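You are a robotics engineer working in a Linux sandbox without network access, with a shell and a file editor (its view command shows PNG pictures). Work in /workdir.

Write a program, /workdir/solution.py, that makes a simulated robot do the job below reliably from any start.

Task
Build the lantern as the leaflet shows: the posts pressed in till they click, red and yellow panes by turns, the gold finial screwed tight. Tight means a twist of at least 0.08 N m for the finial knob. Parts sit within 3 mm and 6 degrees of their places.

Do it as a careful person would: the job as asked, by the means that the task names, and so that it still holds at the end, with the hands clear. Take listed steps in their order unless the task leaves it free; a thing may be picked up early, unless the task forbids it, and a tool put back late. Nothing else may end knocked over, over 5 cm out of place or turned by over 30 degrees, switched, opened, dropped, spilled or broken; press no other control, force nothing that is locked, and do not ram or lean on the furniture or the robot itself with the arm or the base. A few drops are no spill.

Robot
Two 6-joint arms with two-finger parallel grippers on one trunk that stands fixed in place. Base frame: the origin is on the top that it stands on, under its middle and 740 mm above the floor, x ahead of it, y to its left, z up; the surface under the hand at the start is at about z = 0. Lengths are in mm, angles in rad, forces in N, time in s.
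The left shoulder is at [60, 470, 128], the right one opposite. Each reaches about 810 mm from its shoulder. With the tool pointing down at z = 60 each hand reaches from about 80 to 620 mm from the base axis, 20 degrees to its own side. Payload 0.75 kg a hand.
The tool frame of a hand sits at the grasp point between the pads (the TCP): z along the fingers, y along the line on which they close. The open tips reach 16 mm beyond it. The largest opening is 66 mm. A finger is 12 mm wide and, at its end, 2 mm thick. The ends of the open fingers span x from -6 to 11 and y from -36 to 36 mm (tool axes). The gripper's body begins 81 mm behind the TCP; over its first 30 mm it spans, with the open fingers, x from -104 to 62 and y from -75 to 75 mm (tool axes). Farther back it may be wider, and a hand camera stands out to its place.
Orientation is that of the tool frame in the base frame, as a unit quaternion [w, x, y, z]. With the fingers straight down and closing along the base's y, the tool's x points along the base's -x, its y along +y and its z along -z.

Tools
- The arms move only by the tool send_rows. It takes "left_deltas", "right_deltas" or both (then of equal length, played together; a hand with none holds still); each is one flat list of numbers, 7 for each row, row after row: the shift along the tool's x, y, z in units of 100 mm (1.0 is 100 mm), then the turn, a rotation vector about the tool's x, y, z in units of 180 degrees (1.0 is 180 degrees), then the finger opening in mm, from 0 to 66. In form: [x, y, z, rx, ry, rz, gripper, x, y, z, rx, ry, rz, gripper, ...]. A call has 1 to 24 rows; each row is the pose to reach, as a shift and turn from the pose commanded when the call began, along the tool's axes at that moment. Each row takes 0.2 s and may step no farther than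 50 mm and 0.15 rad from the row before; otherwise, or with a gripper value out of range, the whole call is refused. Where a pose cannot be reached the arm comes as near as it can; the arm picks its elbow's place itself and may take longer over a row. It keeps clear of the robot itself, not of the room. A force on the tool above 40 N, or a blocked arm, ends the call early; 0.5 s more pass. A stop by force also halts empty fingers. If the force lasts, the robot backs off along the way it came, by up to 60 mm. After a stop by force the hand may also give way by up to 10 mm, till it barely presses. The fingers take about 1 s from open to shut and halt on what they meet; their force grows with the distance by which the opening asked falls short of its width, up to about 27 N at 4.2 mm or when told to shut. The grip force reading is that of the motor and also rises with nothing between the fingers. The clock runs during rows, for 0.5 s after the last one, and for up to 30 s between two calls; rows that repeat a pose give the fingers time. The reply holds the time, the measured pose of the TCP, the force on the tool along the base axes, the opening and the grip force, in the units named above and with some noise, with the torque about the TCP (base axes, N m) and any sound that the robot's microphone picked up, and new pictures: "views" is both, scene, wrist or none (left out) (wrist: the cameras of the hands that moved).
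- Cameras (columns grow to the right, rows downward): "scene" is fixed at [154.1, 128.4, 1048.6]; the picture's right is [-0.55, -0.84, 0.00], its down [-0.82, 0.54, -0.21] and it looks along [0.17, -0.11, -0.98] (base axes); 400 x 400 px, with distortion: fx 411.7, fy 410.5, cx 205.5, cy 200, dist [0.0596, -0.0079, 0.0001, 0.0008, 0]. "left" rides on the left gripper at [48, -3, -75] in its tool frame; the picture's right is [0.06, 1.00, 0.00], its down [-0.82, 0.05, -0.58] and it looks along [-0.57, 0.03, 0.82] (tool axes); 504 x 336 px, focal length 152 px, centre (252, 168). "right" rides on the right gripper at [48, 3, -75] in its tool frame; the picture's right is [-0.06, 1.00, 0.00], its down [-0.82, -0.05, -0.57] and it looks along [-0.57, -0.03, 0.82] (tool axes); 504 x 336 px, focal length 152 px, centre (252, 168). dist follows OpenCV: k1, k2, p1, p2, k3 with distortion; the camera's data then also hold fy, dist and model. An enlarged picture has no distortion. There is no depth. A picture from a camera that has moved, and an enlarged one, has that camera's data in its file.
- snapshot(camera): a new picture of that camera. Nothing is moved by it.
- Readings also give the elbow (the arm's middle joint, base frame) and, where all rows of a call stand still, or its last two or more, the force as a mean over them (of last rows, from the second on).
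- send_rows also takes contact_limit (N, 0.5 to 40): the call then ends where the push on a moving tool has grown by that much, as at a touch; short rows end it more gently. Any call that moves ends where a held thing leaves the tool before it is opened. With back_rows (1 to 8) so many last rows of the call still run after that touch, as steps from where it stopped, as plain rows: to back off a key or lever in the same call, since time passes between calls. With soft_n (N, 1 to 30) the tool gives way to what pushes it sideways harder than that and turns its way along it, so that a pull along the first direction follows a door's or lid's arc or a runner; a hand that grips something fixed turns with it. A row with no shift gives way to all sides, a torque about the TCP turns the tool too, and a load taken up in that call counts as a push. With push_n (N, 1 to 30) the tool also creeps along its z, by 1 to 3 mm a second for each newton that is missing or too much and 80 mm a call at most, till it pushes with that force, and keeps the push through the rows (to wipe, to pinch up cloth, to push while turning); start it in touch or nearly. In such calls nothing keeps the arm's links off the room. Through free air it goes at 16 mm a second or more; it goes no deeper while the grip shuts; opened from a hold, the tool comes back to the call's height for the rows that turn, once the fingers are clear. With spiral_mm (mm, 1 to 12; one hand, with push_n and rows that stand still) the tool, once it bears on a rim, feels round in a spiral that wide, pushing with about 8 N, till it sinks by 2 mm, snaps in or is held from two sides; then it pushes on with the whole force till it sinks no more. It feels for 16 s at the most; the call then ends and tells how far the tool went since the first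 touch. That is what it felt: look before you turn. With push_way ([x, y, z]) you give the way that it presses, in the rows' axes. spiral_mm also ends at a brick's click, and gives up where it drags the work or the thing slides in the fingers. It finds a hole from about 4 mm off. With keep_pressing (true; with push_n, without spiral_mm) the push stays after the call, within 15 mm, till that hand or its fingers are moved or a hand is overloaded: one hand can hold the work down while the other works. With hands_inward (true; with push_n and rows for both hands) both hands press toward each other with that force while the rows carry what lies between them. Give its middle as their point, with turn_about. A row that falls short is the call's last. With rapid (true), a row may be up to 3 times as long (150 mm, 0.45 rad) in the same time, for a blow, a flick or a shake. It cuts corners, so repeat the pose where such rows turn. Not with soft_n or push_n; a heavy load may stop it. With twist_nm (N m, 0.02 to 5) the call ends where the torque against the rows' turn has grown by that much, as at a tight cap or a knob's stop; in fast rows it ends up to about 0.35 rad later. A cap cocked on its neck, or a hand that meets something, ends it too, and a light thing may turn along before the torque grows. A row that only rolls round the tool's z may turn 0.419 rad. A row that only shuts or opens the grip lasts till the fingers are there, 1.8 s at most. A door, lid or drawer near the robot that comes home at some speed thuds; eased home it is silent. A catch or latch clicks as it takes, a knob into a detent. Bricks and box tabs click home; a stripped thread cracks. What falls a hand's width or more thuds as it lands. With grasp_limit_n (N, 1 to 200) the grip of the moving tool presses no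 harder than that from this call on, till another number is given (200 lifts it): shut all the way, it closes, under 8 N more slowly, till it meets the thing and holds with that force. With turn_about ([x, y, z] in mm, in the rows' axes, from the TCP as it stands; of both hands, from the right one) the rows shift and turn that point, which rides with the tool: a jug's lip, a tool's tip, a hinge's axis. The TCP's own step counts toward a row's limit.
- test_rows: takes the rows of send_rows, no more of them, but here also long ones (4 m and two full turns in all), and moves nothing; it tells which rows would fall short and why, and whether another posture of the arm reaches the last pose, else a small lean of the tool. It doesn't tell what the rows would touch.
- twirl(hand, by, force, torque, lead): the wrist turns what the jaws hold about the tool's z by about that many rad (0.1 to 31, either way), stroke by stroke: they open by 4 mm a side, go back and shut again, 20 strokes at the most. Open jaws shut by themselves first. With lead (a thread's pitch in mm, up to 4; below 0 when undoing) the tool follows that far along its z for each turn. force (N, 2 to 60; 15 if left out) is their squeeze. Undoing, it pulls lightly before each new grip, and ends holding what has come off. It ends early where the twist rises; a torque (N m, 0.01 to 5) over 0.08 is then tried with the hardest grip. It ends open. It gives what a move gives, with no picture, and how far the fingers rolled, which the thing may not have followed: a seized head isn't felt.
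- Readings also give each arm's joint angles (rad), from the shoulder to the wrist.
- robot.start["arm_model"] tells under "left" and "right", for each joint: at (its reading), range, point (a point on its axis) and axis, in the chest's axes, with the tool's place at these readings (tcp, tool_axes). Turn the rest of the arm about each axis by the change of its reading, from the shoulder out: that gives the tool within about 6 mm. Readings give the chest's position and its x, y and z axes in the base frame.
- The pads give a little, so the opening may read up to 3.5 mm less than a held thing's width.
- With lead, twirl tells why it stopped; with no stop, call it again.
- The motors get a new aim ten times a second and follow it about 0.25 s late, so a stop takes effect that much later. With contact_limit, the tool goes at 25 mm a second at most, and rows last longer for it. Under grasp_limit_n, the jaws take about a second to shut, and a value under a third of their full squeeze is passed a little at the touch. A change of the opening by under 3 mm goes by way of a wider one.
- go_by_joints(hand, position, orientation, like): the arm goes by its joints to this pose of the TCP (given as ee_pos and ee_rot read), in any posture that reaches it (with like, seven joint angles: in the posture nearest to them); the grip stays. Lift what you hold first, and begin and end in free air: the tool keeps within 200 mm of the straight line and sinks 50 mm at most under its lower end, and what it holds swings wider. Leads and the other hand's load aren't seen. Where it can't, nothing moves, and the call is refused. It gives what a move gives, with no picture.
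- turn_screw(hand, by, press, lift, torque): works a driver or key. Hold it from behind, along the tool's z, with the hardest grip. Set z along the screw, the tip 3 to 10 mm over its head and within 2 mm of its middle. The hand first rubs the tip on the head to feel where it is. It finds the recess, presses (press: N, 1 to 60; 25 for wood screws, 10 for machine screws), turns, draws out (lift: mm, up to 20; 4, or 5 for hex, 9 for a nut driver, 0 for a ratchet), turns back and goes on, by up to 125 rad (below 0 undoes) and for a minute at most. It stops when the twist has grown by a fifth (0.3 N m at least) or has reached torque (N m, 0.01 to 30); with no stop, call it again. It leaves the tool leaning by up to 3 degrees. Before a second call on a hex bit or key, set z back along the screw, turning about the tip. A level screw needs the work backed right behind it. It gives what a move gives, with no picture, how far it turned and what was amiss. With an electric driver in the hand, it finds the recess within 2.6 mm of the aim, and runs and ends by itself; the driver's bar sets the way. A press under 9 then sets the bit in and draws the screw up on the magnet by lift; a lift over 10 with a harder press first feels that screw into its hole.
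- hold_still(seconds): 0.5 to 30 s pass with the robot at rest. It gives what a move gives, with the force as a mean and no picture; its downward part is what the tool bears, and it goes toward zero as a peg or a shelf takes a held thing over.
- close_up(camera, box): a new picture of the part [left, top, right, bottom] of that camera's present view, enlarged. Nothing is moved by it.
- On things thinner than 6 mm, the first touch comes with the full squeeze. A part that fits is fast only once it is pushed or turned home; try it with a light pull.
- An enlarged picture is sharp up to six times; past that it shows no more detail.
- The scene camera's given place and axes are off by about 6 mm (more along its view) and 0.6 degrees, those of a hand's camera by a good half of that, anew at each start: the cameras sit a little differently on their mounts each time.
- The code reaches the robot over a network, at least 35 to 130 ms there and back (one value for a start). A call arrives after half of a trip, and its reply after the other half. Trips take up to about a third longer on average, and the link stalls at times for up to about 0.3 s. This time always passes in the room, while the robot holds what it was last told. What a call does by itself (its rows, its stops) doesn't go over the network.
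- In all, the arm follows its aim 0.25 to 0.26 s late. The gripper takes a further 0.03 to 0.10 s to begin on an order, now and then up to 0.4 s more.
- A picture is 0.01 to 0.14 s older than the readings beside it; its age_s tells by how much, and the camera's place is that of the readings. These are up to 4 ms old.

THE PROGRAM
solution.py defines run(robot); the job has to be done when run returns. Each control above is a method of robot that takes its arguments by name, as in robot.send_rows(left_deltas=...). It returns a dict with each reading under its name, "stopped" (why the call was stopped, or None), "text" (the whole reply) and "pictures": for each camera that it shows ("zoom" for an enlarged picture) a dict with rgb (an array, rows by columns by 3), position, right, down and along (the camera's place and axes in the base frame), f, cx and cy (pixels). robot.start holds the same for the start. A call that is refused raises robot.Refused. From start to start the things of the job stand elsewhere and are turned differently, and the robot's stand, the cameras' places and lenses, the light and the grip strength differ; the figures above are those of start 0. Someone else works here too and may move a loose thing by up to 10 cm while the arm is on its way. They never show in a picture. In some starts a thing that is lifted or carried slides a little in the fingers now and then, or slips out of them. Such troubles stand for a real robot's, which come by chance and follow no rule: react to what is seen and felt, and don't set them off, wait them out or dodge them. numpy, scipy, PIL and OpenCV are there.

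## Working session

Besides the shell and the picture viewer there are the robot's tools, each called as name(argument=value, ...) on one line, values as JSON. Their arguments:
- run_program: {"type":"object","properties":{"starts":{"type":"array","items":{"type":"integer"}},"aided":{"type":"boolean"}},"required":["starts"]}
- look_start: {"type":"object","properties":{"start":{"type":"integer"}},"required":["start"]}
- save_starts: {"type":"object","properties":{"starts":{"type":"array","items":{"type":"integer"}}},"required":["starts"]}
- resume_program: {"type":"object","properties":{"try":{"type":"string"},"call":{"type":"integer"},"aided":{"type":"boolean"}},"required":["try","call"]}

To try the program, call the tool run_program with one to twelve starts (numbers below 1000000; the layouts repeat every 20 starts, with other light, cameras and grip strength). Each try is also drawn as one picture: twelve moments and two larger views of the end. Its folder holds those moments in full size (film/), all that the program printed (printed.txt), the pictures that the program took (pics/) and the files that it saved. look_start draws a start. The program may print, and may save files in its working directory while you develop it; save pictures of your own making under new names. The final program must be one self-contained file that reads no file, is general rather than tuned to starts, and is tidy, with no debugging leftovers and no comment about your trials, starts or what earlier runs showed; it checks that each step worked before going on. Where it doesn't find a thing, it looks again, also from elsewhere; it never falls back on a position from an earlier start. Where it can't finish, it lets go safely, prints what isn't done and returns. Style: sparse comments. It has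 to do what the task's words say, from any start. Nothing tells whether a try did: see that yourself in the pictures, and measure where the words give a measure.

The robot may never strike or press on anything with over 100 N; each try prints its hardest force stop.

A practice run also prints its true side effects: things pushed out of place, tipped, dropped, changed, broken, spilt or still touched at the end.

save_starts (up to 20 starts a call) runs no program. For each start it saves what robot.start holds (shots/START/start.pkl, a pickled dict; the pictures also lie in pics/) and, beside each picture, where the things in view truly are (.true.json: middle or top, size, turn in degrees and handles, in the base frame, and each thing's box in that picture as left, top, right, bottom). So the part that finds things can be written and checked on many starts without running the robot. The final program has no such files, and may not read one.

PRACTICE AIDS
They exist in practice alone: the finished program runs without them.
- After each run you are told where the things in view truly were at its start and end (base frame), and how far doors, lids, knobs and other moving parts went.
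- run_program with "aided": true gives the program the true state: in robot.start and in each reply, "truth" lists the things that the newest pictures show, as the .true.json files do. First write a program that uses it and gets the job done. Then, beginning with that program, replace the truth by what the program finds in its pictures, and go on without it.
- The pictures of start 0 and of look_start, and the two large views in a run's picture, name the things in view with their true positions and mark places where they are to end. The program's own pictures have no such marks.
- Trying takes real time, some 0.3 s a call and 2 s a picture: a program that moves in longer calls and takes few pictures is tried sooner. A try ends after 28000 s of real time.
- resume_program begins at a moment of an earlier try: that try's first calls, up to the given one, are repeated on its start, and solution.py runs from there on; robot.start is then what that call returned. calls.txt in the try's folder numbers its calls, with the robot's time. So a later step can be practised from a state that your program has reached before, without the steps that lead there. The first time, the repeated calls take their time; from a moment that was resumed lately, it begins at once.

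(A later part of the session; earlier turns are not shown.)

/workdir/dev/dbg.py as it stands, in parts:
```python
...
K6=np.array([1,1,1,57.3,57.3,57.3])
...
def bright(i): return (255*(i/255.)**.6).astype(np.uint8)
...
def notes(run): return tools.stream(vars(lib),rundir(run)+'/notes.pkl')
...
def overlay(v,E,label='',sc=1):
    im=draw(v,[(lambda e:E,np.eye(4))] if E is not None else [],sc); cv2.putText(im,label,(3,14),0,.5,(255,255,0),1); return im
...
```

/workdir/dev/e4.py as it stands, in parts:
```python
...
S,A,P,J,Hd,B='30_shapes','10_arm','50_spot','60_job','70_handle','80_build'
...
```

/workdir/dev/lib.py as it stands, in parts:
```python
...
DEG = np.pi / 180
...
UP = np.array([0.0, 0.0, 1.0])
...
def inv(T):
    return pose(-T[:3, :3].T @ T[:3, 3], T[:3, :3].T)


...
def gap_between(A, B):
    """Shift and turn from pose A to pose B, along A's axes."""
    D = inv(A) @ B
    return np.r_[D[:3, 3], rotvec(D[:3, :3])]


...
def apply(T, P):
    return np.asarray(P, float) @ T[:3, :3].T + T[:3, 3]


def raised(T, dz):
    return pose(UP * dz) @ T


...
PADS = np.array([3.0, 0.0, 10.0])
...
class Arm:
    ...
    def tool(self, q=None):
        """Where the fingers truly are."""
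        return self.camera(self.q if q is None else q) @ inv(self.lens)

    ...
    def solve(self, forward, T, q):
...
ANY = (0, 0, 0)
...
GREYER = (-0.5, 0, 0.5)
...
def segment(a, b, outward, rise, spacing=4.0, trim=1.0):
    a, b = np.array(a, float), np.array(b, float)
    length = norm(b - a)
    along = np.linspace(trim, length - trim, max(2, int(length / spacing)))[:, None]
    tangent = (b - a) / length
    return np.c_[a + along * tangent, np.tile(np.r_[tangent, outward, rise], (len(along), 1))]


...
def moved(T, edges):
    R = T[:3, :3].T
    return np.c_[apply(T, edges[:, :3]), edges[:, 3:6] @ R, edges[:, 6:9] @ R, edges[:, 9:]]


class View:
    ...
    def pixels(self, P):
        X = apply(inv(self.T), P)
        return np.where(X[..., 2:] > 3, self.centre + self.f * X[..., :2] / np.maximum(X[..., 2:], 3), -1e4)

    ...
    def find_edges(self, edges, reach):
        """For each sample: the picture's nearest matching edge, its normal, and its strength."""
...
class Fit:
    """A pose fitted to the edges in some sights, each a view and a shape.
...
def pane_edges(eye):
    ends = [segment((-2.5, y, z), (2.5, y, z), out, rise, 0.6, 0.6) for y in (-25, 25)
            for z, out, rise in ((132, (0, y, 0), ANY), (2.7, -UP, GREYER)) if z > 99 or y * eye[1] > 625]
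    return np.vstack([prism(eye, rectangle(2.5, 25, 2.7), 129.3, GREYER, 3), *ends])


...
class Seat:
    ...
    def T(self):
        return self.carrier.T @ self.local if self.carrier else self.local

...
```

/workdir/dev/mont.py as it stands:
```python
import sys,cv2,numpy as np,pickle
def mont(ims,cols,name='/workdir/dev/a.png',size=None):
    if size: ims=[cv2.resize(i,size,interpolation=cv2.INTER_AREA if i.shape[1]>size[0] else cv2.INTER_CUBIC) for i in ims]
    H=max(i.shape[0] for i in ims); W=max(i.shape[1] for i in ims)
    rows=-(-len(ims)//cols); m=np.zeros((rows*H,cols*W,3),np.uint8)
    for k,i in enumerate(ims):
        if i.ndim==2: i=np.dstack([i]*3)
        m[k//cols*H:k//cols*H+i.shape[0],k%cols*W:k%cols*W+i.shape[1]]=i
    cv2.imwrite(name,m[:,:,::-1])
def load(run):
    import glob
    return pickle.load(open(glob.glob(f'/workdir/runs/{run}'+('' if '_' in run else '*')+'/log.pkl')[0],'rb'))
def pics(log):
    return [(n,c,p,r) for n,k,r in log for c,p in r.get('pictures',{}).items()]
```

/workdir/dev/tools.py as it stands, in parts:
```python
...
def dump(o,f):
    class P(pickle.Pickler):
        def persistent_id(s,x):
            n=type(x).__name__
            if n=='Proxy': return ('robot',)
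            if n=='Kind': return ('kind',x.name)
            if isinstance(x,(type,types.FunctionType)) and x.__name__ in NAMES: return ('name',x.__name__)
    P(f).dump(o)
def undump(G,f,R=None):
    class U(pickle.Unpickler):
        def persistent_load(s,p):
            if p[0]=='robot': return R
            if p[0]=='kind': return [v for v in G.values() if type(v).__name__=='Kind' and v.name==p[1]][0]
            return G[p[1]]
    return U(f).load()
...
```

View /workdir/dev/b.png

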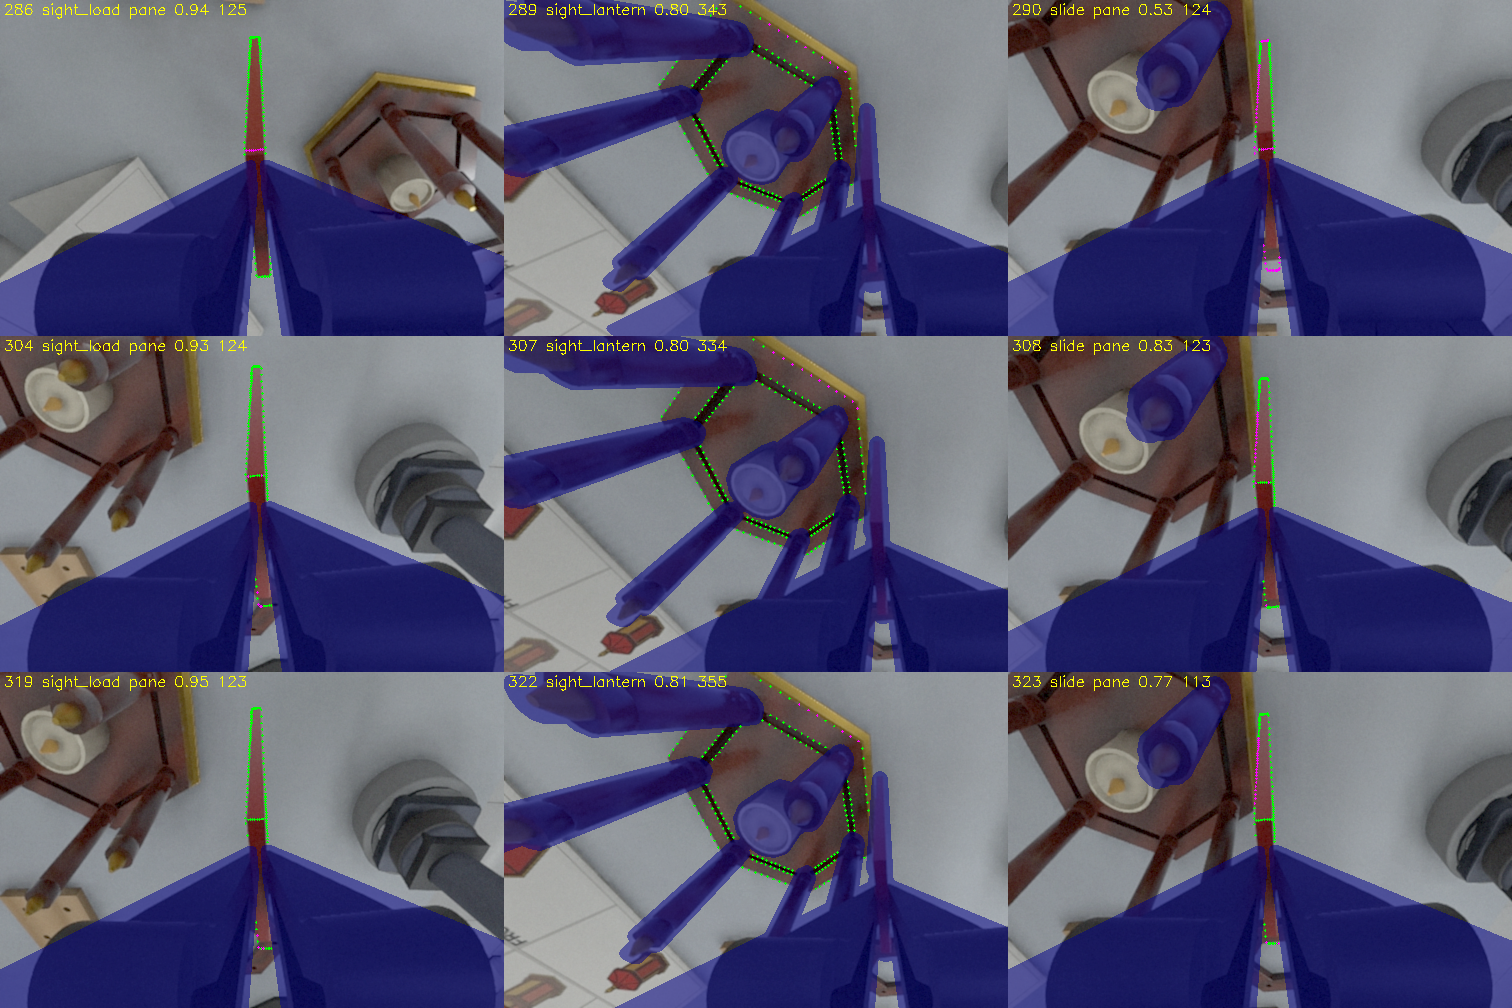

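```bash
cd /workdir/dev; cat q1.py; python3 q1.py 029_start29 289 299; echo; python3 q1.py 029_start29 307 315; echo;  python3 q1.py 029_start29 322 332; echo; python3 q1.py 029_start20 237 259; awk '{n=substr($1,2)+0} n>=362&&n<=385' ../runs/029_start29/trace.txt | cut -c1-170| grep -v "fit slide"
```

```text
from dbg import *
import sys
run=sys.argv[1]; a,b=int(sys.argv[2]),int(sys.argv[3])
C=calls(run)
for i in range(a,b+1):
    n,k,r=C[i]
    if 'time' not in r: print(i,n); continue
    h='left' if ('left_deltas' in k or k.get('hand')=='left') else 'right'
    print(i,n[:9],h[0],len(k.get(h+'_deltas',[]))//7,r['time'],r[h+'_ee_pos'],'F',r[h+'_contact_force'],'T',r[h+'_torque'],'g',r[h+'_finger_gap'],r[h+'_grasp_force'],r.get('heard',''),r.get('stopped') or '')
289 close_up
290 close_up
291 send_rows r 12 467.8 [224.0, -65.9, 163.0] F [0.0, 1.3, -1.3] T [-0.08, -0.06, -0.02] g 3.8 27.8  
292 send_rows r 5 469.4 [223.6, -67.2, 161.0] F [2.8, 4.8, 4.4] T [-0.51, 0.25, -0.01] g 3.8 27.7  
293 send_rows r 1 470.2 [223.7, -67.2, 160.9] F [2.6, 4.4, 2.7] T [-0.49, 0.27, 0.0] g 3.8 27.6  
294 send_rows r 1 471.0 [223.7, -67.2, 161.0] F [0.8, -1.2, -0.4] T [-0.42, 0.2, 0.02] g 3.8 27.6  
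295 send_rows r 1 471.8 [223.8, -67.1, 161.0] F [-0.5, -3.2, -1.7] T [-0.18, 0.11, -0.02] g 3.8 28.2  
296 send_rows r 7 473.9 [223.8, -66.1, 151.1] F [0.5, -0.8, -0.4] T [-0.17, 0.14, 0.01] g 3.8 27.9  
297 send_rows r 9 476.3 [225.9, -65.3, 150.8] F [2.6, 2.7, 15.5] T [-0.62, 0.27, 0.03] g 3.8 28.8  
298 send_rows r 9 478.8 [226.0, -65.2, 150.8] F [-1.0, -2.9, 15.3] T [-0.29, 0.09, 0.05] g 4.1 27.6  
299 send_rows r 1 479.6 [226.1, -65.2, 151.0] F [-1.0, -2.1, -0.6] T [0.16, 0.02, 0.0] g 4.1 28.5  

307 close_up
308 close_up
309 send_rows r 13 495.5 [217.6, -63.2, 165.6] F [-3.5, -3.2, -2.0] T [0.09, -0.09, 0.03] g 3.8 28.6  
310 send_rows r 6 497.4 [219.1, -63.9, 163.0] F [-3.3, -4.6, -0.5] T [0.12, -0.04, 0.01] g 3.8 28.0  
311 send_rows r 1 498.2 [220.2, -64.9, 162.8] F [2.1, 7.3, 5.3] T [-0.47, 0.27, 0.06] g 3.8 27.8  
312 send_rows r 1 499.0 [220.3, -64.9, 162.8] F [0.1, 3.0, 2.2] T [-0.37, 0.22, 0.09] g 3.8 28.0  
313 send_rows r 1 499.8 [226.6, -65.9, 163.2] F [0.2, -0.5, -0.7] T [-0.19, 0.22, 0.07] g 3.8 28.1  
314 send_rows r 7 502.1 [228.6, -64.7, 162.9] F [-3.2, -9.2, 7.8] T [0.14, -0.01, 0.01] g 3.8 28.4  
315 send_rows r 7 504.1 [225.6, -64.7, 177.6] F [1.2, 1.3, -1.9] T [0.13, 0.05, 0.0] g 3.8 28.0  

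322 close_up
323 close_up
324 send_rows r 13 517.5 [225.9, -64.2, 166.5] F [-1.0, -2.2, -1.4] T [-0.01, -0.09, -0.02] g 3.8 27.5  
325 send_rows r 5 519.1 [225.7, -64.5, 162.8] F [1.6, 2.9, -1.4] T [0.15, -0.01, 0.0] g 3.8 27.8  
326 send_rows r 1 519.9 [225.0, -65.8, 163.0] F [-2.8, -7.8, -5.7] T [0.26, -0.05, -0.07] g 3.8 28.4  
327 send_rows r 1 520.7 [224.2, -64.4, 163.4] F [2.0, 0.7, 1.5] T [-0.3, 0.22, 0.02] g 3.8 27.3  
328 send_rows r 1 521.5 [224.2, -64.4, 163.4] F [1.6, 2.3, 1.1] T [-0.12, 0.17, -0.01] g 3.8 28.0  
329 send_rows r 7 523.6 [224.8, -64.3, 154.0] F [-5.0, -12.6, -4.7] T [0.55, -0.04, -0.01] g 3.8 28.2  
330 send_rows r 9 526.0 [226.6, -64.0, 151.0] F [1.7, 1.5, 15.0] T [-0.62, 0.37, 0.06] g 4.1 27.8  
331 send_rows r 8 528.2 [226.6, -64.1, 150.9] F [0.1, -0.5, 14.4] T [-0.43, 0.24, 0.06] g 4.1 28.3  
332 send_rows r 1 529.1 [226.6, -64.1, 151.1] F [-1.0, -2.5, 0.0] T [0.11, 0.05, 0.01] g 4.1 28.0  

237 close_up
238 close_up
239 send_rows l 8 377.3 [221.4, -40.5, 158.0] F [2.4, -6.6, 1.5] T [0.0, -0.01, -0.01] g 13.7 26.9  
240 send_rows l 1 378.1 [221.4, -40.5, 158.0] F [0.9, -2.9, -0.2] T [-0.15, -0.14, 0.0] g 13.7 26.2  
241 send_rows l 1 378.9 [221.2, -39.4, 158.0] F [-0.7, 1.0, -3.4] T [-0.33, -0.04, 0.0] g 13.7 26.3  
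242 send_rows l 1 379.7 [221.3, -40.8, 158.4] F [4.3, -10.1, 3.0] T [0.28, 0.17, -0.05] g 13.7 25.4  
243 send_rows l 7 381.6 [221.5, -42.0, 153.9] F [-3.2, 9.1, -1.5] T [-0.43, -0.04, -0.01] g 13.7 26.2  
244 send_rows l 6 383.4 [222.3, -41.6, 161.4] F [1.4, -5.6, 2.4] T [0.15, 0.01, 0.01] g 13.7 26.3  
245 send_rows l 1 384.2 [222.2, -41.4, 161.3] F [-0.7, 3.3, -3.6] T [-0.33, -0.11, 0.03] g 13.7 26.1  
246 send_rows l 1 385.0 [222.2, -41.4, 161.4] F [2.7, -6.8, 0.5] T [-0.08, -0.01, 0.04] g 13.7 25.7  
247 send_rows l 1 385.7 [221.5, -39.5, 160.8] F [-2.6, 5.6, -2.9] T [-0.26, -0.01, 0.02] g 13.7 26.2  
248 send_rows l 7 387.7 [222.4, -42.2, 153.7] F [4.6, -10.4, 7.2] T [0.42, 0.15, -0.02] g 13.7 26.3  
249 send_rows l 6 389.5 [220.9, -39.7, 157.5] F [1.9, -7.8, 2.4] T [0.3, 0.03, -0.01] g 13.7 25.9  
250 send_rows l 1 390.3 [222.2, -39.4, 157.6] F [-2.0, 3.0, -3.7] T [-0.28, -0.17, 0.04] g 13.7 25.7  
251 send_rows l 1 391.1 [222.2, -39.4, 157.6] F [2.2, -5.6, 1.6] T [0.09, -0.04, 0.01] g 13.7 26.0  
252 send_rows l 1 391.8 [222.2, -39.4, 157.6] F [1.6, -5.8, 1.6] T [0.08, -0.05, 0.01] g 13.7 26.0  
253 send_rows l 7 393.8 [222.0, -40.7, 153.8] F [-2.1, 8.0, -1.2] T [-0.42, -0.05, -0.02] g 13.7 25.8  
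254 send_rows l 6 395.6 [221.0, -38.2, 157.9] F [-2.4, 7.6, -5.3] T [-0.3, -0.16, -0.01] g 13.7 26.1  
255 send_rows l 1 396.4 [220.2, -39.4, 158.4] F [3.4, -9.3, 2.8] T [0.21, 0.14, 0.01] g 13.7 26.6  
256 send_rows l 1 397.1 [219.9, -39.4, 157.5] F [3.2, -11.6, 2.8] T [0.31, -0.02, 0.0] g 13.7 25.7  
257 send_rows l 1 397.9 [220.5, -38.9, 157.5] F [2.5, -8.4, 1.8] T [0.19, 0.02, -0.01] g 13.7 26.0  
258 send_rows l 7 399.9 [221.5, -40.3, 153.6] F [3.0, -7.0, 6.0] T [0.37, 0.16, 0.01] g 13.7 26.0  
259 send_rows l 6 401.7 [220.1, -40.5, 158.6] F [0.3, -1.6, -0.8] T [0.03, 0.01, 0.03] g 13.7 26.0  
[364 580s]   fit sight pane rack slack 3 moved [ 0.05 -0.45 -0.9 ] [ 0.    0.02 -0.02] share 1.00 good 41 at [ 379.81 -354.11   -0.9 ]
[364 580s] take pane red right True gap 3.8 lean 7 hold dev [ 0.    0.09  0.42  0.06 -0.   -0.  ]
[367 584s]   fit sight_load pane slack 3 moved [0.32 0.42 0.96] [ 0.29 -0.21 -0.18] share 0.94 good 119 at [ 374.72 -223.71   91.48]
[367 584s] sight_load [ 0.16  0.5   0.96  0.34 -0.1  -0.18]
[370 590s]   fit sight_lantern slack 2.5 moved [ 0.45 -0.17  0.14] [-0.04 -0.02  0.01] share 0.80 good 272 at [284.4  -72.77  30.14]
[371 590s] sight_slide [0. 0. 0. 0. 0. 0.]
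[372 594s] line_up [225.52 -72.16  18.12] q [ 1.16  0.2   1.55  0.07  1.28 -0.42] gap 3.8
[374 598s]   peck 5.26 off [-0.09 -0.34]
[375 600s]   press 1 short [0.58 0.4  0.59]  F [1.3, 0.1, 7.9] gap 3.8
[378 605s] LET GO right [225.52 -72.16  18.12]
[379 605s]   fit sight_seated pane slack 3 moved [ 0.18  0.2  -0.5 ] [-0.27 -3.06  0.03] share 0.84 good 61 at [225.7  -71.95  17.5 ]
[379 605s] seated pane [225.52 -72.15] [-3.35  0.48 -0.59]
[379 605s] === install pane 7
[384 616s]   fit sight_lantern slack 6 moved [-0.21  0.51 -0.19] [-0.03  0.13 -0.07] share 0.80 good 279 at [284.19 -72.26  29.81]
```

```bash
cd /workdir/dev; cat > q13.py <<'E'
from dbg import *
import sys,time
run='029_start29'
ims=[]; seen=None
N=[n for n in notes(run) if n[1]=='fit']
ref=None
for n in N:
    if n[0] in (286,290,304,319,323,340,344,367) and n[0]!=seen:
        seen=n[0]; v=n[3]; guess=n[5]
        if ref is None: ref=inv(v.tool)@n[6]
        T0=v.tool@ref
        out=[]
        for slide in np.arange(-2,16,1.):
            f=Fit([(v,pane_edges)],raised(T0,-slide),(0.1,0.1,0.5,1e-3,1e-3,1e-3),0); out.append((f.good,f))
        print(n[0],v.f,[o[0] for o in out])
        f=max(out,key=lambda o:o[0])[1]
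        im=overlay(v,moved(f.T,pane_edges(apply(inv(f.T),v.T[:3,3]))),'',3); raw=cv2.resize(bright(v.rgb),None,fx=3,fy=3,interpolation=cv2.INTER_CUBIC)
        c=int(v.pixels(apply(f.T,(0,0,100)))[0]*3)
        im=np.hstack([im[:,c-55:c+55],raw[:,c-55:c+55]]); cv2.putText(im,f'{n[0]} {(f.T-T0)[2,3]:.1f}',(3,14),0,.5,(255,255,0),1); ims.append(im)
cv2.imwrite('a.png',np.hstack(ims)[...,::-1])
E
python3 q13.py
```

```text
286 289.9 [113, 113, 117, 117, 107, 105, 96, 89, 89, 87, 88, 88, 85, 91, 92, 86, 83, 84]
290 277.3 [65, 65, 66, 65, 68, 88, 88, 89, 81, 87, 87, 91, 85, 84, 85, 71, 73, 70]
304 300.2 [90, 94, 89, 89, 90, 93, 98, 100, 96, 104, 105, 101, 105, 106, 105, 93, 94, 95]
319 300.2 [90, 90, 91, 94, 91, 92, 95, 94, 98, 106, 107, 98, 107, 107, 107, 93, 94, 93]
323 286.7 [65, 69, 65, 63, 65, 67, 67, 67, 68, 90, 90, 90, 82, 82, 82, 74, 72, 71]
340 296.7 [85, 86, 87, 97, 97, 94, 98, 95, 103, 104, 102, 101, 105, 106, 105, 97, 95, 96]
344 293.3 [85, 85, 85, 86, 86, 88, 90, 92, 100, 100, 97, 96, 105, 106, 107, 97, 96, 97]
367 289.9 [103, 102, 91, 91, 90, 87, 84, 84, 82, 83, 83, 81, 82, 84, 81, 78, 76, 75]
```

View /workdir/dev/a.png

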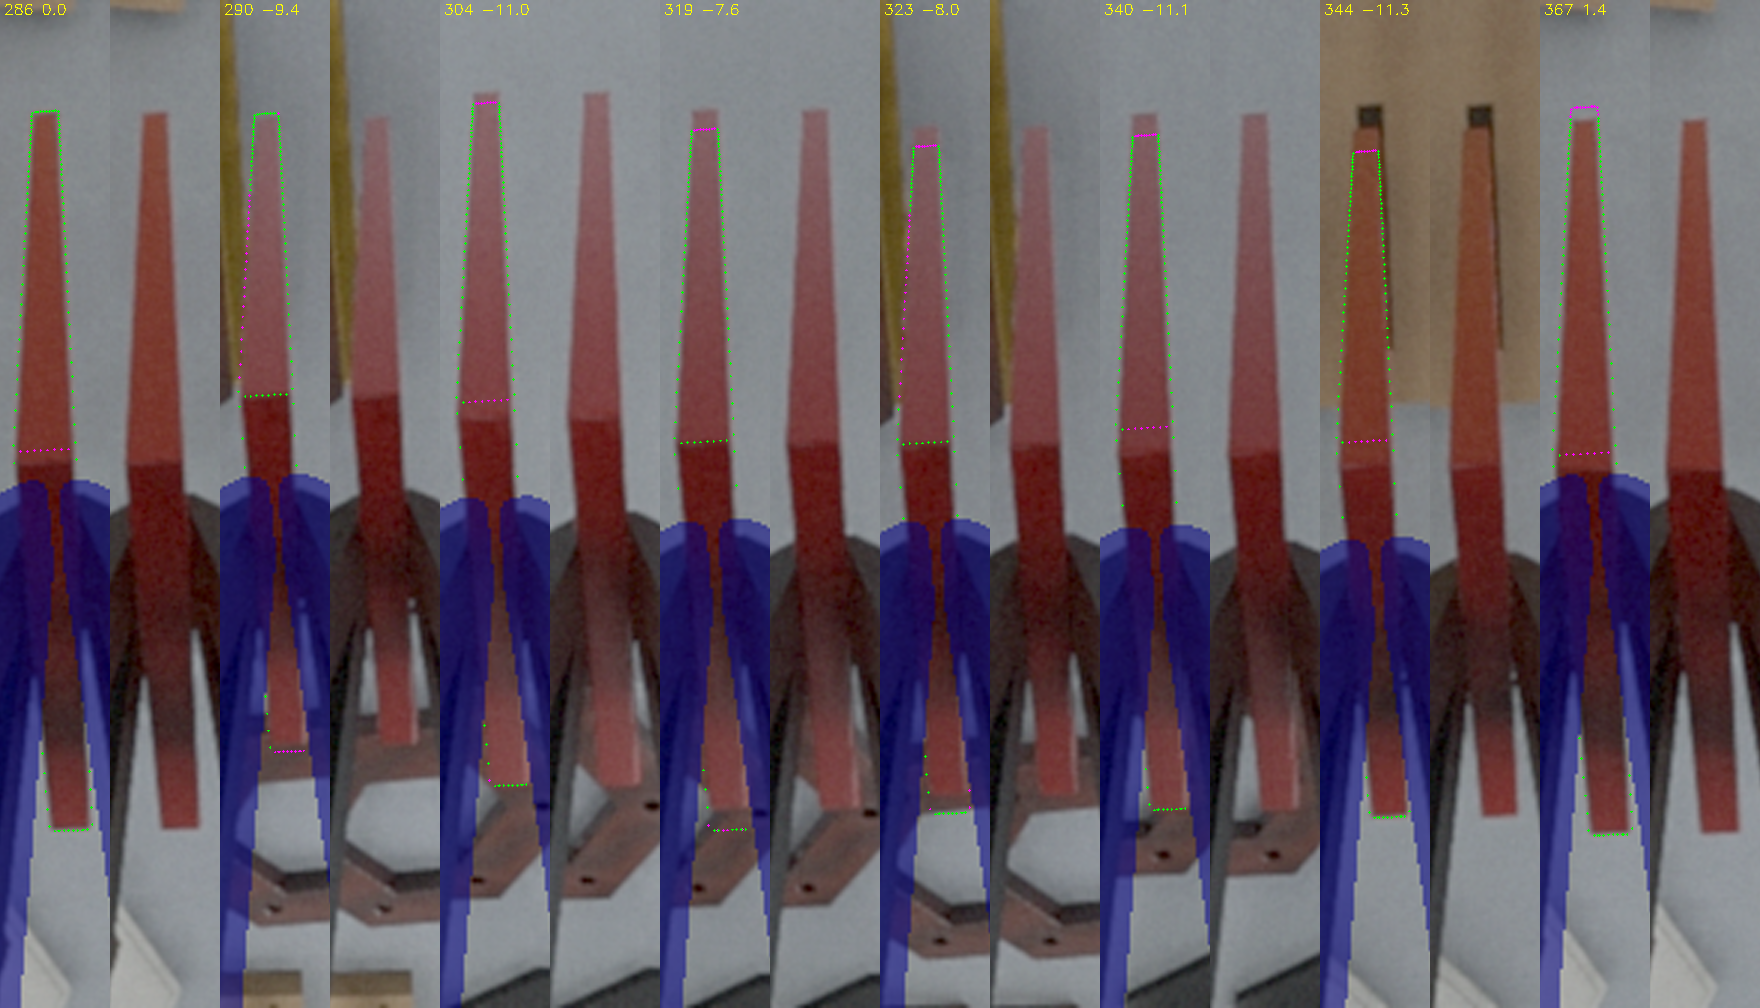

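```bash
cd /workdir/dev; cat > q14.py <<'E'
from dbg import *
import sys,time
S=[]
for s in range(20,32):
    run=f'029_start{s}'; seen=None; first=False
    for n in notes(run):
        if n[1]!='fit': continue
        if n[2].startswith('sight ') or n[2]=='sight_lantern': prev=n[2]
        if n[2].startswith(('sight_load','slide')) and n[0]!=seen:
            seen=n[0]; S.append((s,n[0],n[2],n[3],n[5],n[6],n[7]))
tools.dump(S,'loads.pkl') if hasattr(tools,'dump') else pickle.dump(S,open('loads.pkl','wb'))
print(len(S))
E
cat tools.py | head -50; python3 q14.py; ls -la loads.pkl
```

```text
import pickle, types, numpy as np, copy, cv2
NAMES=('Job','Arm','Thing','View','Fit','Sight','Seat','Survey','Lantern')
def dump(o,f):
    class P(pickle.Pickler):
        def persistent_id(s,x):
            n=type(x).__name__
            if n=='Proxy': return ('robot',)
            if n=='Kind': return ('kind',x.name)
            if isinstance(x,(type,types.FunctionType)) and x.__name__ in NAMES: return ('name',x.__name__)
    P(f).dump(o)
def undump(G,f,R=None):
    class U(pickle.Unpickler):
        def persistent_load(s,p):
            if p[0]=='robot': return R
            if p[0]=='kind': return [v for v in G.values() if type(v).__name__=='Kind' and v.name==p[1]][0]
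            return G[p[1]]
    return U(f).load()
def stream(G,path):
    f=open(path,'rb')
    while True:
        try: yield undump(G,f)
        except EOFError: return
def store(job,name,n):
    with open(f'cp_{name}.pkl','wb') as f: dump((job,n),f)
def restore(G,path,R): return undump(G,open(path,'rb'),R)
def slim(G):
    View=G['View']
    def get(s):
        d={k:(v if k!='arm' else getattr(v,'hand',v)) for k,v in s.__dict__.items() if k not in('light','tints')}
        for k in('rgb','covered'): d[k]=cv2.imencode('.png',d[k],[cv2.IMWRITE_PNG_COMPRESSION,1])[1].tobytes()
        return d
    def put(s,d):
        for k in('rgb','covered'):
            if isinstance(d[k],bytes): d[k]=cv2.imdecode(np.frombuffer(d[k],np.uint8),-1)
        s.__dict__.update(d)
        if 'light' not in vars(View): s.light=(s.rgb.astype(np.float32)/255)**2.2
    View.__getstate__=get; View.__setstate__=putTraceback (most recent call last):
  File "/workdir/dev/q14.py", line 11, in <module>
    tools.dump(S,'loads.pkl') if hasattr(tools,'dump') else pickle.dump(S,open('loads.pkl','wb'))
    ~~~~~~~~~~^^^^^^^^^^^^^^^
  File "/workdir/dev/tools.py", line 10, in dump
    P(f).dump(o)
    ~^^^
TypeError: file must have a 'write' attribute
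ls: cannot access 'loads.pkl': No such file or directory
```

```bash
cd /workdir/dev; sed -i "s/^tools.dump.*/tools.dump(S,open('loads.pkl','wb'))/" q14.py; python3 q14.py; cat > q15.py <<'E'
from dbg import *
S=tools.undump(vars(lib),open('loads.pkl','rb'))
for s,c,name,v,guess,T,share in S:
    if name!='sight_load pane': continue
    eye=apply(inv(guess),v.T[:3,3]); near=np.sign(eye[1])
    G=[segment((-2.5,near*25,2.7),(2.5,near*25,2.7),-UP,GREYER,.6,.6),segment((-2.5,near*25,132),(2.5,near*25,132),(0,near,0),ANY,.6,.6),segment((-2.5,-near*25,132),(2.5,-near*25,132),(0,-near,0),ANY,.6,.6)]
    out=[];J=[]
    for E in G:
        E=moved(guess,E); t,n,st=v.find_edges(E,10); r=((t-v.pixels(E[:,:3]))*n).sum(1)*np.sign(n[:,1]); out.append(np.median(r)); 
        p=E[:,:3].mean(0); pad=apply(v.tool,PADS); w=guess[:3,0]*near
        J.append([(v.pixels(p+d)-v.pixels(p))[1] for d in(guess[:3,1]*near,UP,np.cross(w,p-pad)*DEG)])
    print(s,c,'%.2f'%share,'px',np.round(out,1),'y,z,deg',np.linalg.solve(J,out).round(1),'fit',(gap_between(guess,T)*K6)[[1,2,3]].round(1)*(near,1,near), 'cond',abs(np.linalg.inv(J)).sum(1).round(1))
E
python3 q15.py | head -64
```

```text
410
20 323 0.99 px [-2.8 -4.  -2.5] y,z,deg [ 0.9 -0.4  0.2] fit [ 1.4 -0.2  0.2] cond [0.7 0.8 0.4]
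20 353 0.88 px [0.1 1.3 0.6] y,z,deg [-0.2  0.2  0.1] fit [-1.5 -5.6 -2.1] cond [0.9 1.  0.4]
20 368 0.87 px [ 4.5  0.3 -5.4] y,z,deg [-2.5 -4.4 -0.1] fit [-3.  -3.9 -1.5] cond [0.8 1.  0.4]
20 408 1.00 px [-0.4 -0.7  0.5] y,z,deg [ 0.4  0.4 -0.1] fit [ 0.3  0.5 -0.1] cond [0.7 0.9 0.4]
20 437 0.98 px [0.9 3.8 1. ] y,z,deg [-0.9 -0.2  0.2] fit [-0.4  0.1  0.1] cond [0.7 0.9 0.4]
20 463 1.00 px [-1.4 -3.2 -1.3] y,z,deg [ 0.7 -0.  -0. ] fit [ 0.7  0.  -0. ] cond [0.7 0.9 0.4]
20 490 0.98 px [1.4 3.4 0.8] y,z,deg [-0.9 -0.3  0.1] fit [-0.7 -0.1 -0. ] cond [0.7 0.9 0.4]
20 518 1.00 px [-1.  -1.5 -0.4] y,z,deg [0.5 0.2 0. ] fit [0.6 0.2 0. ] cond [0.6 0.9 0.4]
21 276 0.96 px [1.3 2.9 1.4] y,z,deg [-0.7  0.1  0. ] fit [-0.7  0.1  0. ] cond [0.7 0.9 0.4]
21 310 1.00 px [-0.   0.7  0.5] y,z,deg [-0.   0.2  0. ] fit [0.1 0.2 0. ] cond [1.  0.9 0.5]
21 339 0.96 px [-1.2 -2.3 -0.5] y,z,deg [ 0.7  0.3 -0. ] fit [ 0.6  0.3 -0. ] cond [0.7 0.9 0.4]
21 368 0.96 px [1.8 3.6 1.9] y,z,deg [-0.8  0.2 -0. ] fit [-0.9  0.2 -0.1] cond [0.7 0.9 0.4]
21 395 0.99 px [-4.1 -1.4  5.1] y,z,deg [2.6 3.8 0.1] fit [ 0.6 -9.4  0.1] cond [0.7 0.9 0.4]
21 422 0.97 px [1.9 3.9 1.8] y,z,deg [-0.9  0.1 -0. ] fit [-1.   0.1 -0. ] cond [0.7 0.9 0.4]
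21 452 1.00 px [-3.3  0.6 -1.4] y,z,deg [ 0.1 -0.4  0.8] fit [ 0.5 -6.9  0.1] cond [0.7 0.9 0.4]
22 281 0.92 px [1.4 2.2 0.8] y,z,deg [-0.6 -0.1 -0.1] fit [-0.6  1.4 -1.1] cond [0.6 0.9 0.4]
22 310 1.00 px [0.7 2.5 1.4] y,z,deg [-0.4  0.4  0.1] fit [-0.3  0.4  0. ] cond [1.  1.  0.5]
22 336 0.97 px [-0.5 -2.5  0.5] y,z,deg [ 1.   0.8 -0.4] fit [ 0.3  0.8 -0.3] cond [0.9 0.9 0.4]
22 363 1.00 px [ 0.4 -0.1  0.2] y,z,deg [-0.   0.1 -0.1] fit [-0.2  0.  -0.1] cond [0.6 0.9 0.4]
22 391 0.84 px [1.3 2.1 0.9] y,z,deg [-0.5 -0.  -0.1] fit [-0.7  0.5 -0.8] cond [0.6 0.9 0.4]
22 418 0.99 px [1.8 3.1 1.9] y,z,deg [-0.6  0.3 -0.1] fit [-0.9  0.3 -0.1] cond [0.6 0.9 0.4]
22 444 1.00 px [-1.3 -2.6 -0.5] y,z,deg [ 0.9  0.3 -0.1] fit [ 0.6  0.3 -0.1] cond [0.9 0.9 0.4]
23 278 1.00 px [0.9 1.7 0.2] y,z,deg [-0.6 -0.3  0. ] fit [-0.5 -0.2 -0. ] cond [0.7 0.9 0.4]
23 308 0.94 px [0.5 2.  1. ] y,z,deg [-0.3  0.3  0.1] fit [-0.2  0.9 -0.7] cond [0.7 0.8 0.4]
23 337 1.00 px [1.6 3.  1.2] y,z,deg [-0.8  0.1  0. ] fit [-0.7  0.1 -0. ] cond [0.9 0.9 0.4]
23 366 1.00 px [0.7 2.3 0.4] y,z,deg [-0.6 -0.2  0.1] fit [-0.3 -0.  -0. ] cond [0.7 0.9 0.4]
23 393 1.00 px [-1.  -1.5 -0.4] y,z,deg [0.5 0.2 0. ] fit [0.5 0.2 0. ] cond [0.7 0.9 0.4]
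23 419 0.98 px [0.5 1.9 0.3] y,z,deg [-0.5 -0.2  0.1] fit [-0.3 -0.1  0.1] cond [0.7 0.9 0.4]
23 445 0.94 px [1.4 3.  2.8] y,z,deg [-0.1  1.1 -0.2] fit [-0.7  0.3 -0.3] cond [0.9 0.9 0.4]
24 312 0.98 px [0.3 2.2 2.3] y,z,deg [-0.   0.9  0. ] fit [ 0.   1.1 -0. ] cond [0.7 0.9 0.4]
24 341 0.98 px [0.1 1.3 0.4] y,z,deg [-0.2  0.1  0.1] fit [ 0.   0.2 -0.1] cond [1.  0.9 0.5]
24 373 0.95 px [-0.6 -1.8 -0.5] y,z,deg [ 0.4  0.1 -0.1] fit [ 0.3  0.2 -0.1] cond [0.7 0.9 0.4]
24 401 0.94 px [-0.3  1.6  0.2] y,z,deg [-0.3 -0.1  0.2] fit [ 0.3  1.2 -0.8] cond [0.7 0.9 0.4]
24 428 0.93 px [-0.9 -1.1  0.1] y,z,deg [0.5 0.4 0. ] fit [0.5 0.4 0. ] cond [0.7 0.9 0.4]
24 455 0.97 px [0.1 1.6 0.2] y,z,deg [-0.4 -0.1  0.2] fit [-0.  -0.1  0.2] cond [0.7 0.9 0.4]
24 480 1.00 px [-0.9 -0.4 -0.1] y,z,deg [0.2 0.1 0.1] fit [0.4 0.1 0.1] cond [0.7 0.9 0.4]
25 277 0.98 px [0.7 2.8 0.7] y,z,deg [-0.6 -0.1  0.2] fit [-0.3 -0.1  0.2] cond [0.7 0.9 0.4]
25 305 1.00 px [-0.6  0.1  4.2] y,z,deg [ 2.7  2.9 -0.9] fit [ 0.2  0.  -0.4] cond [1.3 0.9 0.5]
25 332 1.00 px [1.  2.7 1.6] y,z,deg [-0.5  0.3  0. ] fit [-0.4  0.4  0. ] cond [0.7 0.9 0.4]
25 359 1.00 px [1.3 3.8 1.4] y,z,deg [-0.8  0.   0.1] fit [-0.6  0.1  0.1] cond [0.7 0.9 0.4]
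25 384 1.00 px [-0.7 -0.7  0.3] y,z,deg [0.4 0.4 0. ] fit [ 0.4  0.4 -0. ] cond [0.7 0.9 0.4]
25 413 1.00 px [1.5 3.2 0.3] y,z,deg [-1.  -0.5  0.1] fit [-0.8 -0.4  0.1] cond [0.7 0.9 0.4]
25 442 1.00 px [0.1 1.5 0.7] y,z,deg [-0.2  0.1  0.1] fit [0.  0.2 0.1] cond [0.7 0.9 0.4]
27 293 0.99 px [0.9 3.4 5.4] y,z,deg [ 0.2  2.4 -0.2] fit [-0.5  0.1 -0.1] cond [0.6 0.9 0.4]
27 320 0.94 px [1.6 2.5 0.6] y,z,deg [-0.8 -0.2  0. ] fit [-0.8 -0.1 -0. ] cond [0.8 0.9 0.4]
27 349 1.00 px [-1.5 -1.9  0.8] y,z,deg [ 1.1  0.9 -0.1] fit [ 0.8  0.8 -0.1] cond [0.8 0.9 0.4]
27 374 0.99 px [1.2 4.6 1.2] y,z,deg [-1.  -0.2  0.2] fit [-0.6 -0.2  0.2] cond [0.6 0.9 0.4]
27 400 0.98 px [0.2 1.5 0.9] y,z,deg [-0.2  0.2  0.1] fit [-0.   0.2  0.1] cond [0.6 0.8 0.4]
27 424 0.97 px [1.6 5.4 1.2] y,z,deg [-1.2 -0.4  0.2] fit [-0.8 -0.3  0.1] cond [0.6 0.8 0.4]
27 453 0.97 px [0.7 2.7 0.5] y,z,deg [-0.7 -0.1  0.2] fit [-0.3  0.   0.1] cond [0.8 0.9 0.4]
28 278 1.00 px [0.7 1.7 1.2] y,z,deg [-0.3  0.3 -0. ] fit [-0.3  0.3 -0. ] cond [0.6 0.9 0.4]
28 306 0.99 px [1.  2.  1.2] y,z,deg [-0.4  0.3 -0. ] fit [-0.6 -0.3  0.1] cond [1.  0.9 0.5]
28 339 0.98 px [0.4 3.1 3.1] y,z,deg [ 0.1  1.4 -0. ] fit [-0.1  0.7  0.1] cond [0.8 0.9 0.4]
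28 375 0.97 px [1.8 3.6 2.2] y,z,deg [-0.7  0.4 -0.1] fit [-0.8  0.4 -0.1] cond [0.6 0.9 0.4]
28 400 1.00 px [0.6 3.4 0.6] y,z,deg [-0.7 -0.3  0.2] fit [-0.3 -0.3  0.2] cond [0.6 0.9 0.4]
28 425 1.00 px [1.9 4.  2.4] y,z,deg [-0.7  0.4 -0.1] fit [-0.9  0.4 -0.1] cond [0.6 0.9 0.4]
28 457 1.00 px [1.  4.6 1.7] y,z,deg [-0.9  0.3  0.3] fit [-0.4  0.3  0.3] cond [0.8 0.9 0.4]
29 286 0.94 px [-0.1  2.3  1. ] y,z,deg [-0.4  0.2  0.3] fit [ 0.2  1.  -0.3] cond [0.8 1.  0.4]
29 304 0.93 px [-6.  -6.1 -3.1] y,z,deg [2.  0.3 0.5] fit [ 2.7 -1.6  0.7] cond [0.8 1.  0.4]
29 319 0.95 px [-2.4 -0.6 -8.6] y,z,deg [-2.  -5.1  1.1] fit [ 1.1 -0.3  0.5] cond [0.8 1.  0.4]
29 340 0.94 px [-2.1  0.8 -7.7] y,z,deg [-2.2 -5.   1.2] fit [ 0.4 -4.1  0.6] cond [0.8 1.1 0.4]
29 367 0.94 px [1.2 4.6 2. ] y,z,deg [-1.   0.2  0.2] fit [-0.5  1.  -0.3] cond [0.8 1.  0.4]
29 395 1.00 px [-1.6 -1.4 -1.6] y,z,deg [ 0.2 -0.5  0.3] fit [ 0.7 -0.5  0.2] cond [0.8 0.8 0.4]
29 430 1.00 px [-1.2 -1.   0.3] y,z,deg [0.6 0.6 0. ] fit [0.7 0.6 0. ] cond [0.8 1.  0.4]
```

```bash
cd /workdir/dev; awk '{n=substr($1,2)+0} n>=345&&n<=392' ../runs/029_start20/trace.txt | cut -c1-170; cat > q16.py <<'E'
from dbg import *
import sys
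S=tools.undump(vars(lib),open('loads.pkl','rb'))
ims=[]
for s,c,name,v,guess,T,share in S:
    if f'{s}/{c}' not in sys.argv: continue
    raw=cv2.resize(bright(v.rgb),None,fx=3,fy=3,interpolation=cv2.INTER_CUBIC); x=int(v.pixels(apply(T,(0,0,100)))[0]*3)
    ims+=[raw[:,x-70:x+70]]+[overlay(v,moved(P,pane_edges(apply(inv(P),v.T[:3,3]))),'',3)[:,x-70:x+70] for P in(guess,T)]
cv2.imwrite('a.png',np.hstack(ims)[...,::-1])
E
python3 q16.py 20/353 20/368 22/391 29/286
```

```text
[346 541s]   fit sight_lantern slack 2.5 moved [-0.12  0.14 -0.08] [-0.02 -0.01 -0.13] share 0.86 good 290 at [280.41 -72.58  29.92]
[350 552s] take pane red left True gap 4.0 lean 14 hold dev [ 0.    0.17  2.23  0.13 -0.    0.  ]
[353 555s]   fit sight_load pane slack 3 moved [ 0.11 -1.5  -5.56] [-2.07  0.    0.23] share 0.88 good 110 at [136.52 -46.68  84.1 ]
[353 555s] sight_load [-0.22  1.48 -5.56  2.05  0.2   0.25]
[356 561s]   fit sight_lantern slack 2.5 moved [ 0.14  1.1  -0.48] [-0.05  0.05  0.14] share 0.87 good 236 at [280.55 -71.48  29.52]
[357 561s]   fit slide pane slack 2 moved [0.05 0.02 0.  ] [ 0.01  0.01 -0.  ] share 0.83 good 105 at [326.61   4.14  50.63]
[357 561s]   fit slide pane slack 2 moved [0.01 0.04 0.7 ] [ 0.  0. -0.] share 0.87 good 109 at [326.56   4.16  51.33]
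[357 561s] sight_slide [0. 0. 0. 0. 0. 0.]
[358 565s] line_up [310.21 -20.63  17.45] q [ 1.1   0.57  0.95 -0.06  1.41  0.62] gap 4.0
[361 570s]   peck 5.45 off [-0.97  1.1 ]
[362 572s]   press 1 short [-1.5  -1.02 -4.58]  F [4.1, -7.0, 4.9] gap 4.0
[368 581s]   fit sight_load pane slack 3 moved [ 2.79 -1.17 -3.92] [-0.62 -1.39  0.06] share 0.87 good 111 at [334.55  56.14  85.27]
[368 581s] sight_load [-0.22  3.04 -3.9   1.53  0.08  0.06]
[371 585s]   fit sight_lantern slack 2.5 moved [ 0.17 -0.35 -0.23] [-0.12  0.06 -0.48] share 0.88 good 255 at [280.72 -71.84  29.77]
[372 585s]   fit slide pane slack 2 moved [ 0.02 -0.03 -0.  ] [0.01 0.   0.  ] share 0.87 good 109 at [324.66   4.81  50.31]
[372 585s]   fit slide pane slack 2 moved [ 0.03 -0.03 -0.18] [0.01 0.   0.  ] share 0.86 good 108 at [324.66   4.8   50.13]
[372 585s] sight_slide [0. 0. 0. 0. 0. 0.]
[373 588s] line_up [310.81 -21.24  17.63] q [ 1.1   0.6   0.89 -0.03  1.47  0.59] gap 4.0
[378 595s]   peck 3.0 off [ 0.28 -0.15]
[383 601s]   peck 2.94 off [-1.56 -0.39]
[388 607s]   peck 7.48 off [0.05 0.61]
[389 609s]   press 1 short [-0.17 -0.58 -2.59]  F [3.3, -5.2, 4.6] gap 4.0
[392 613s] LET GO left [310.81 -21.24  17.63]
```

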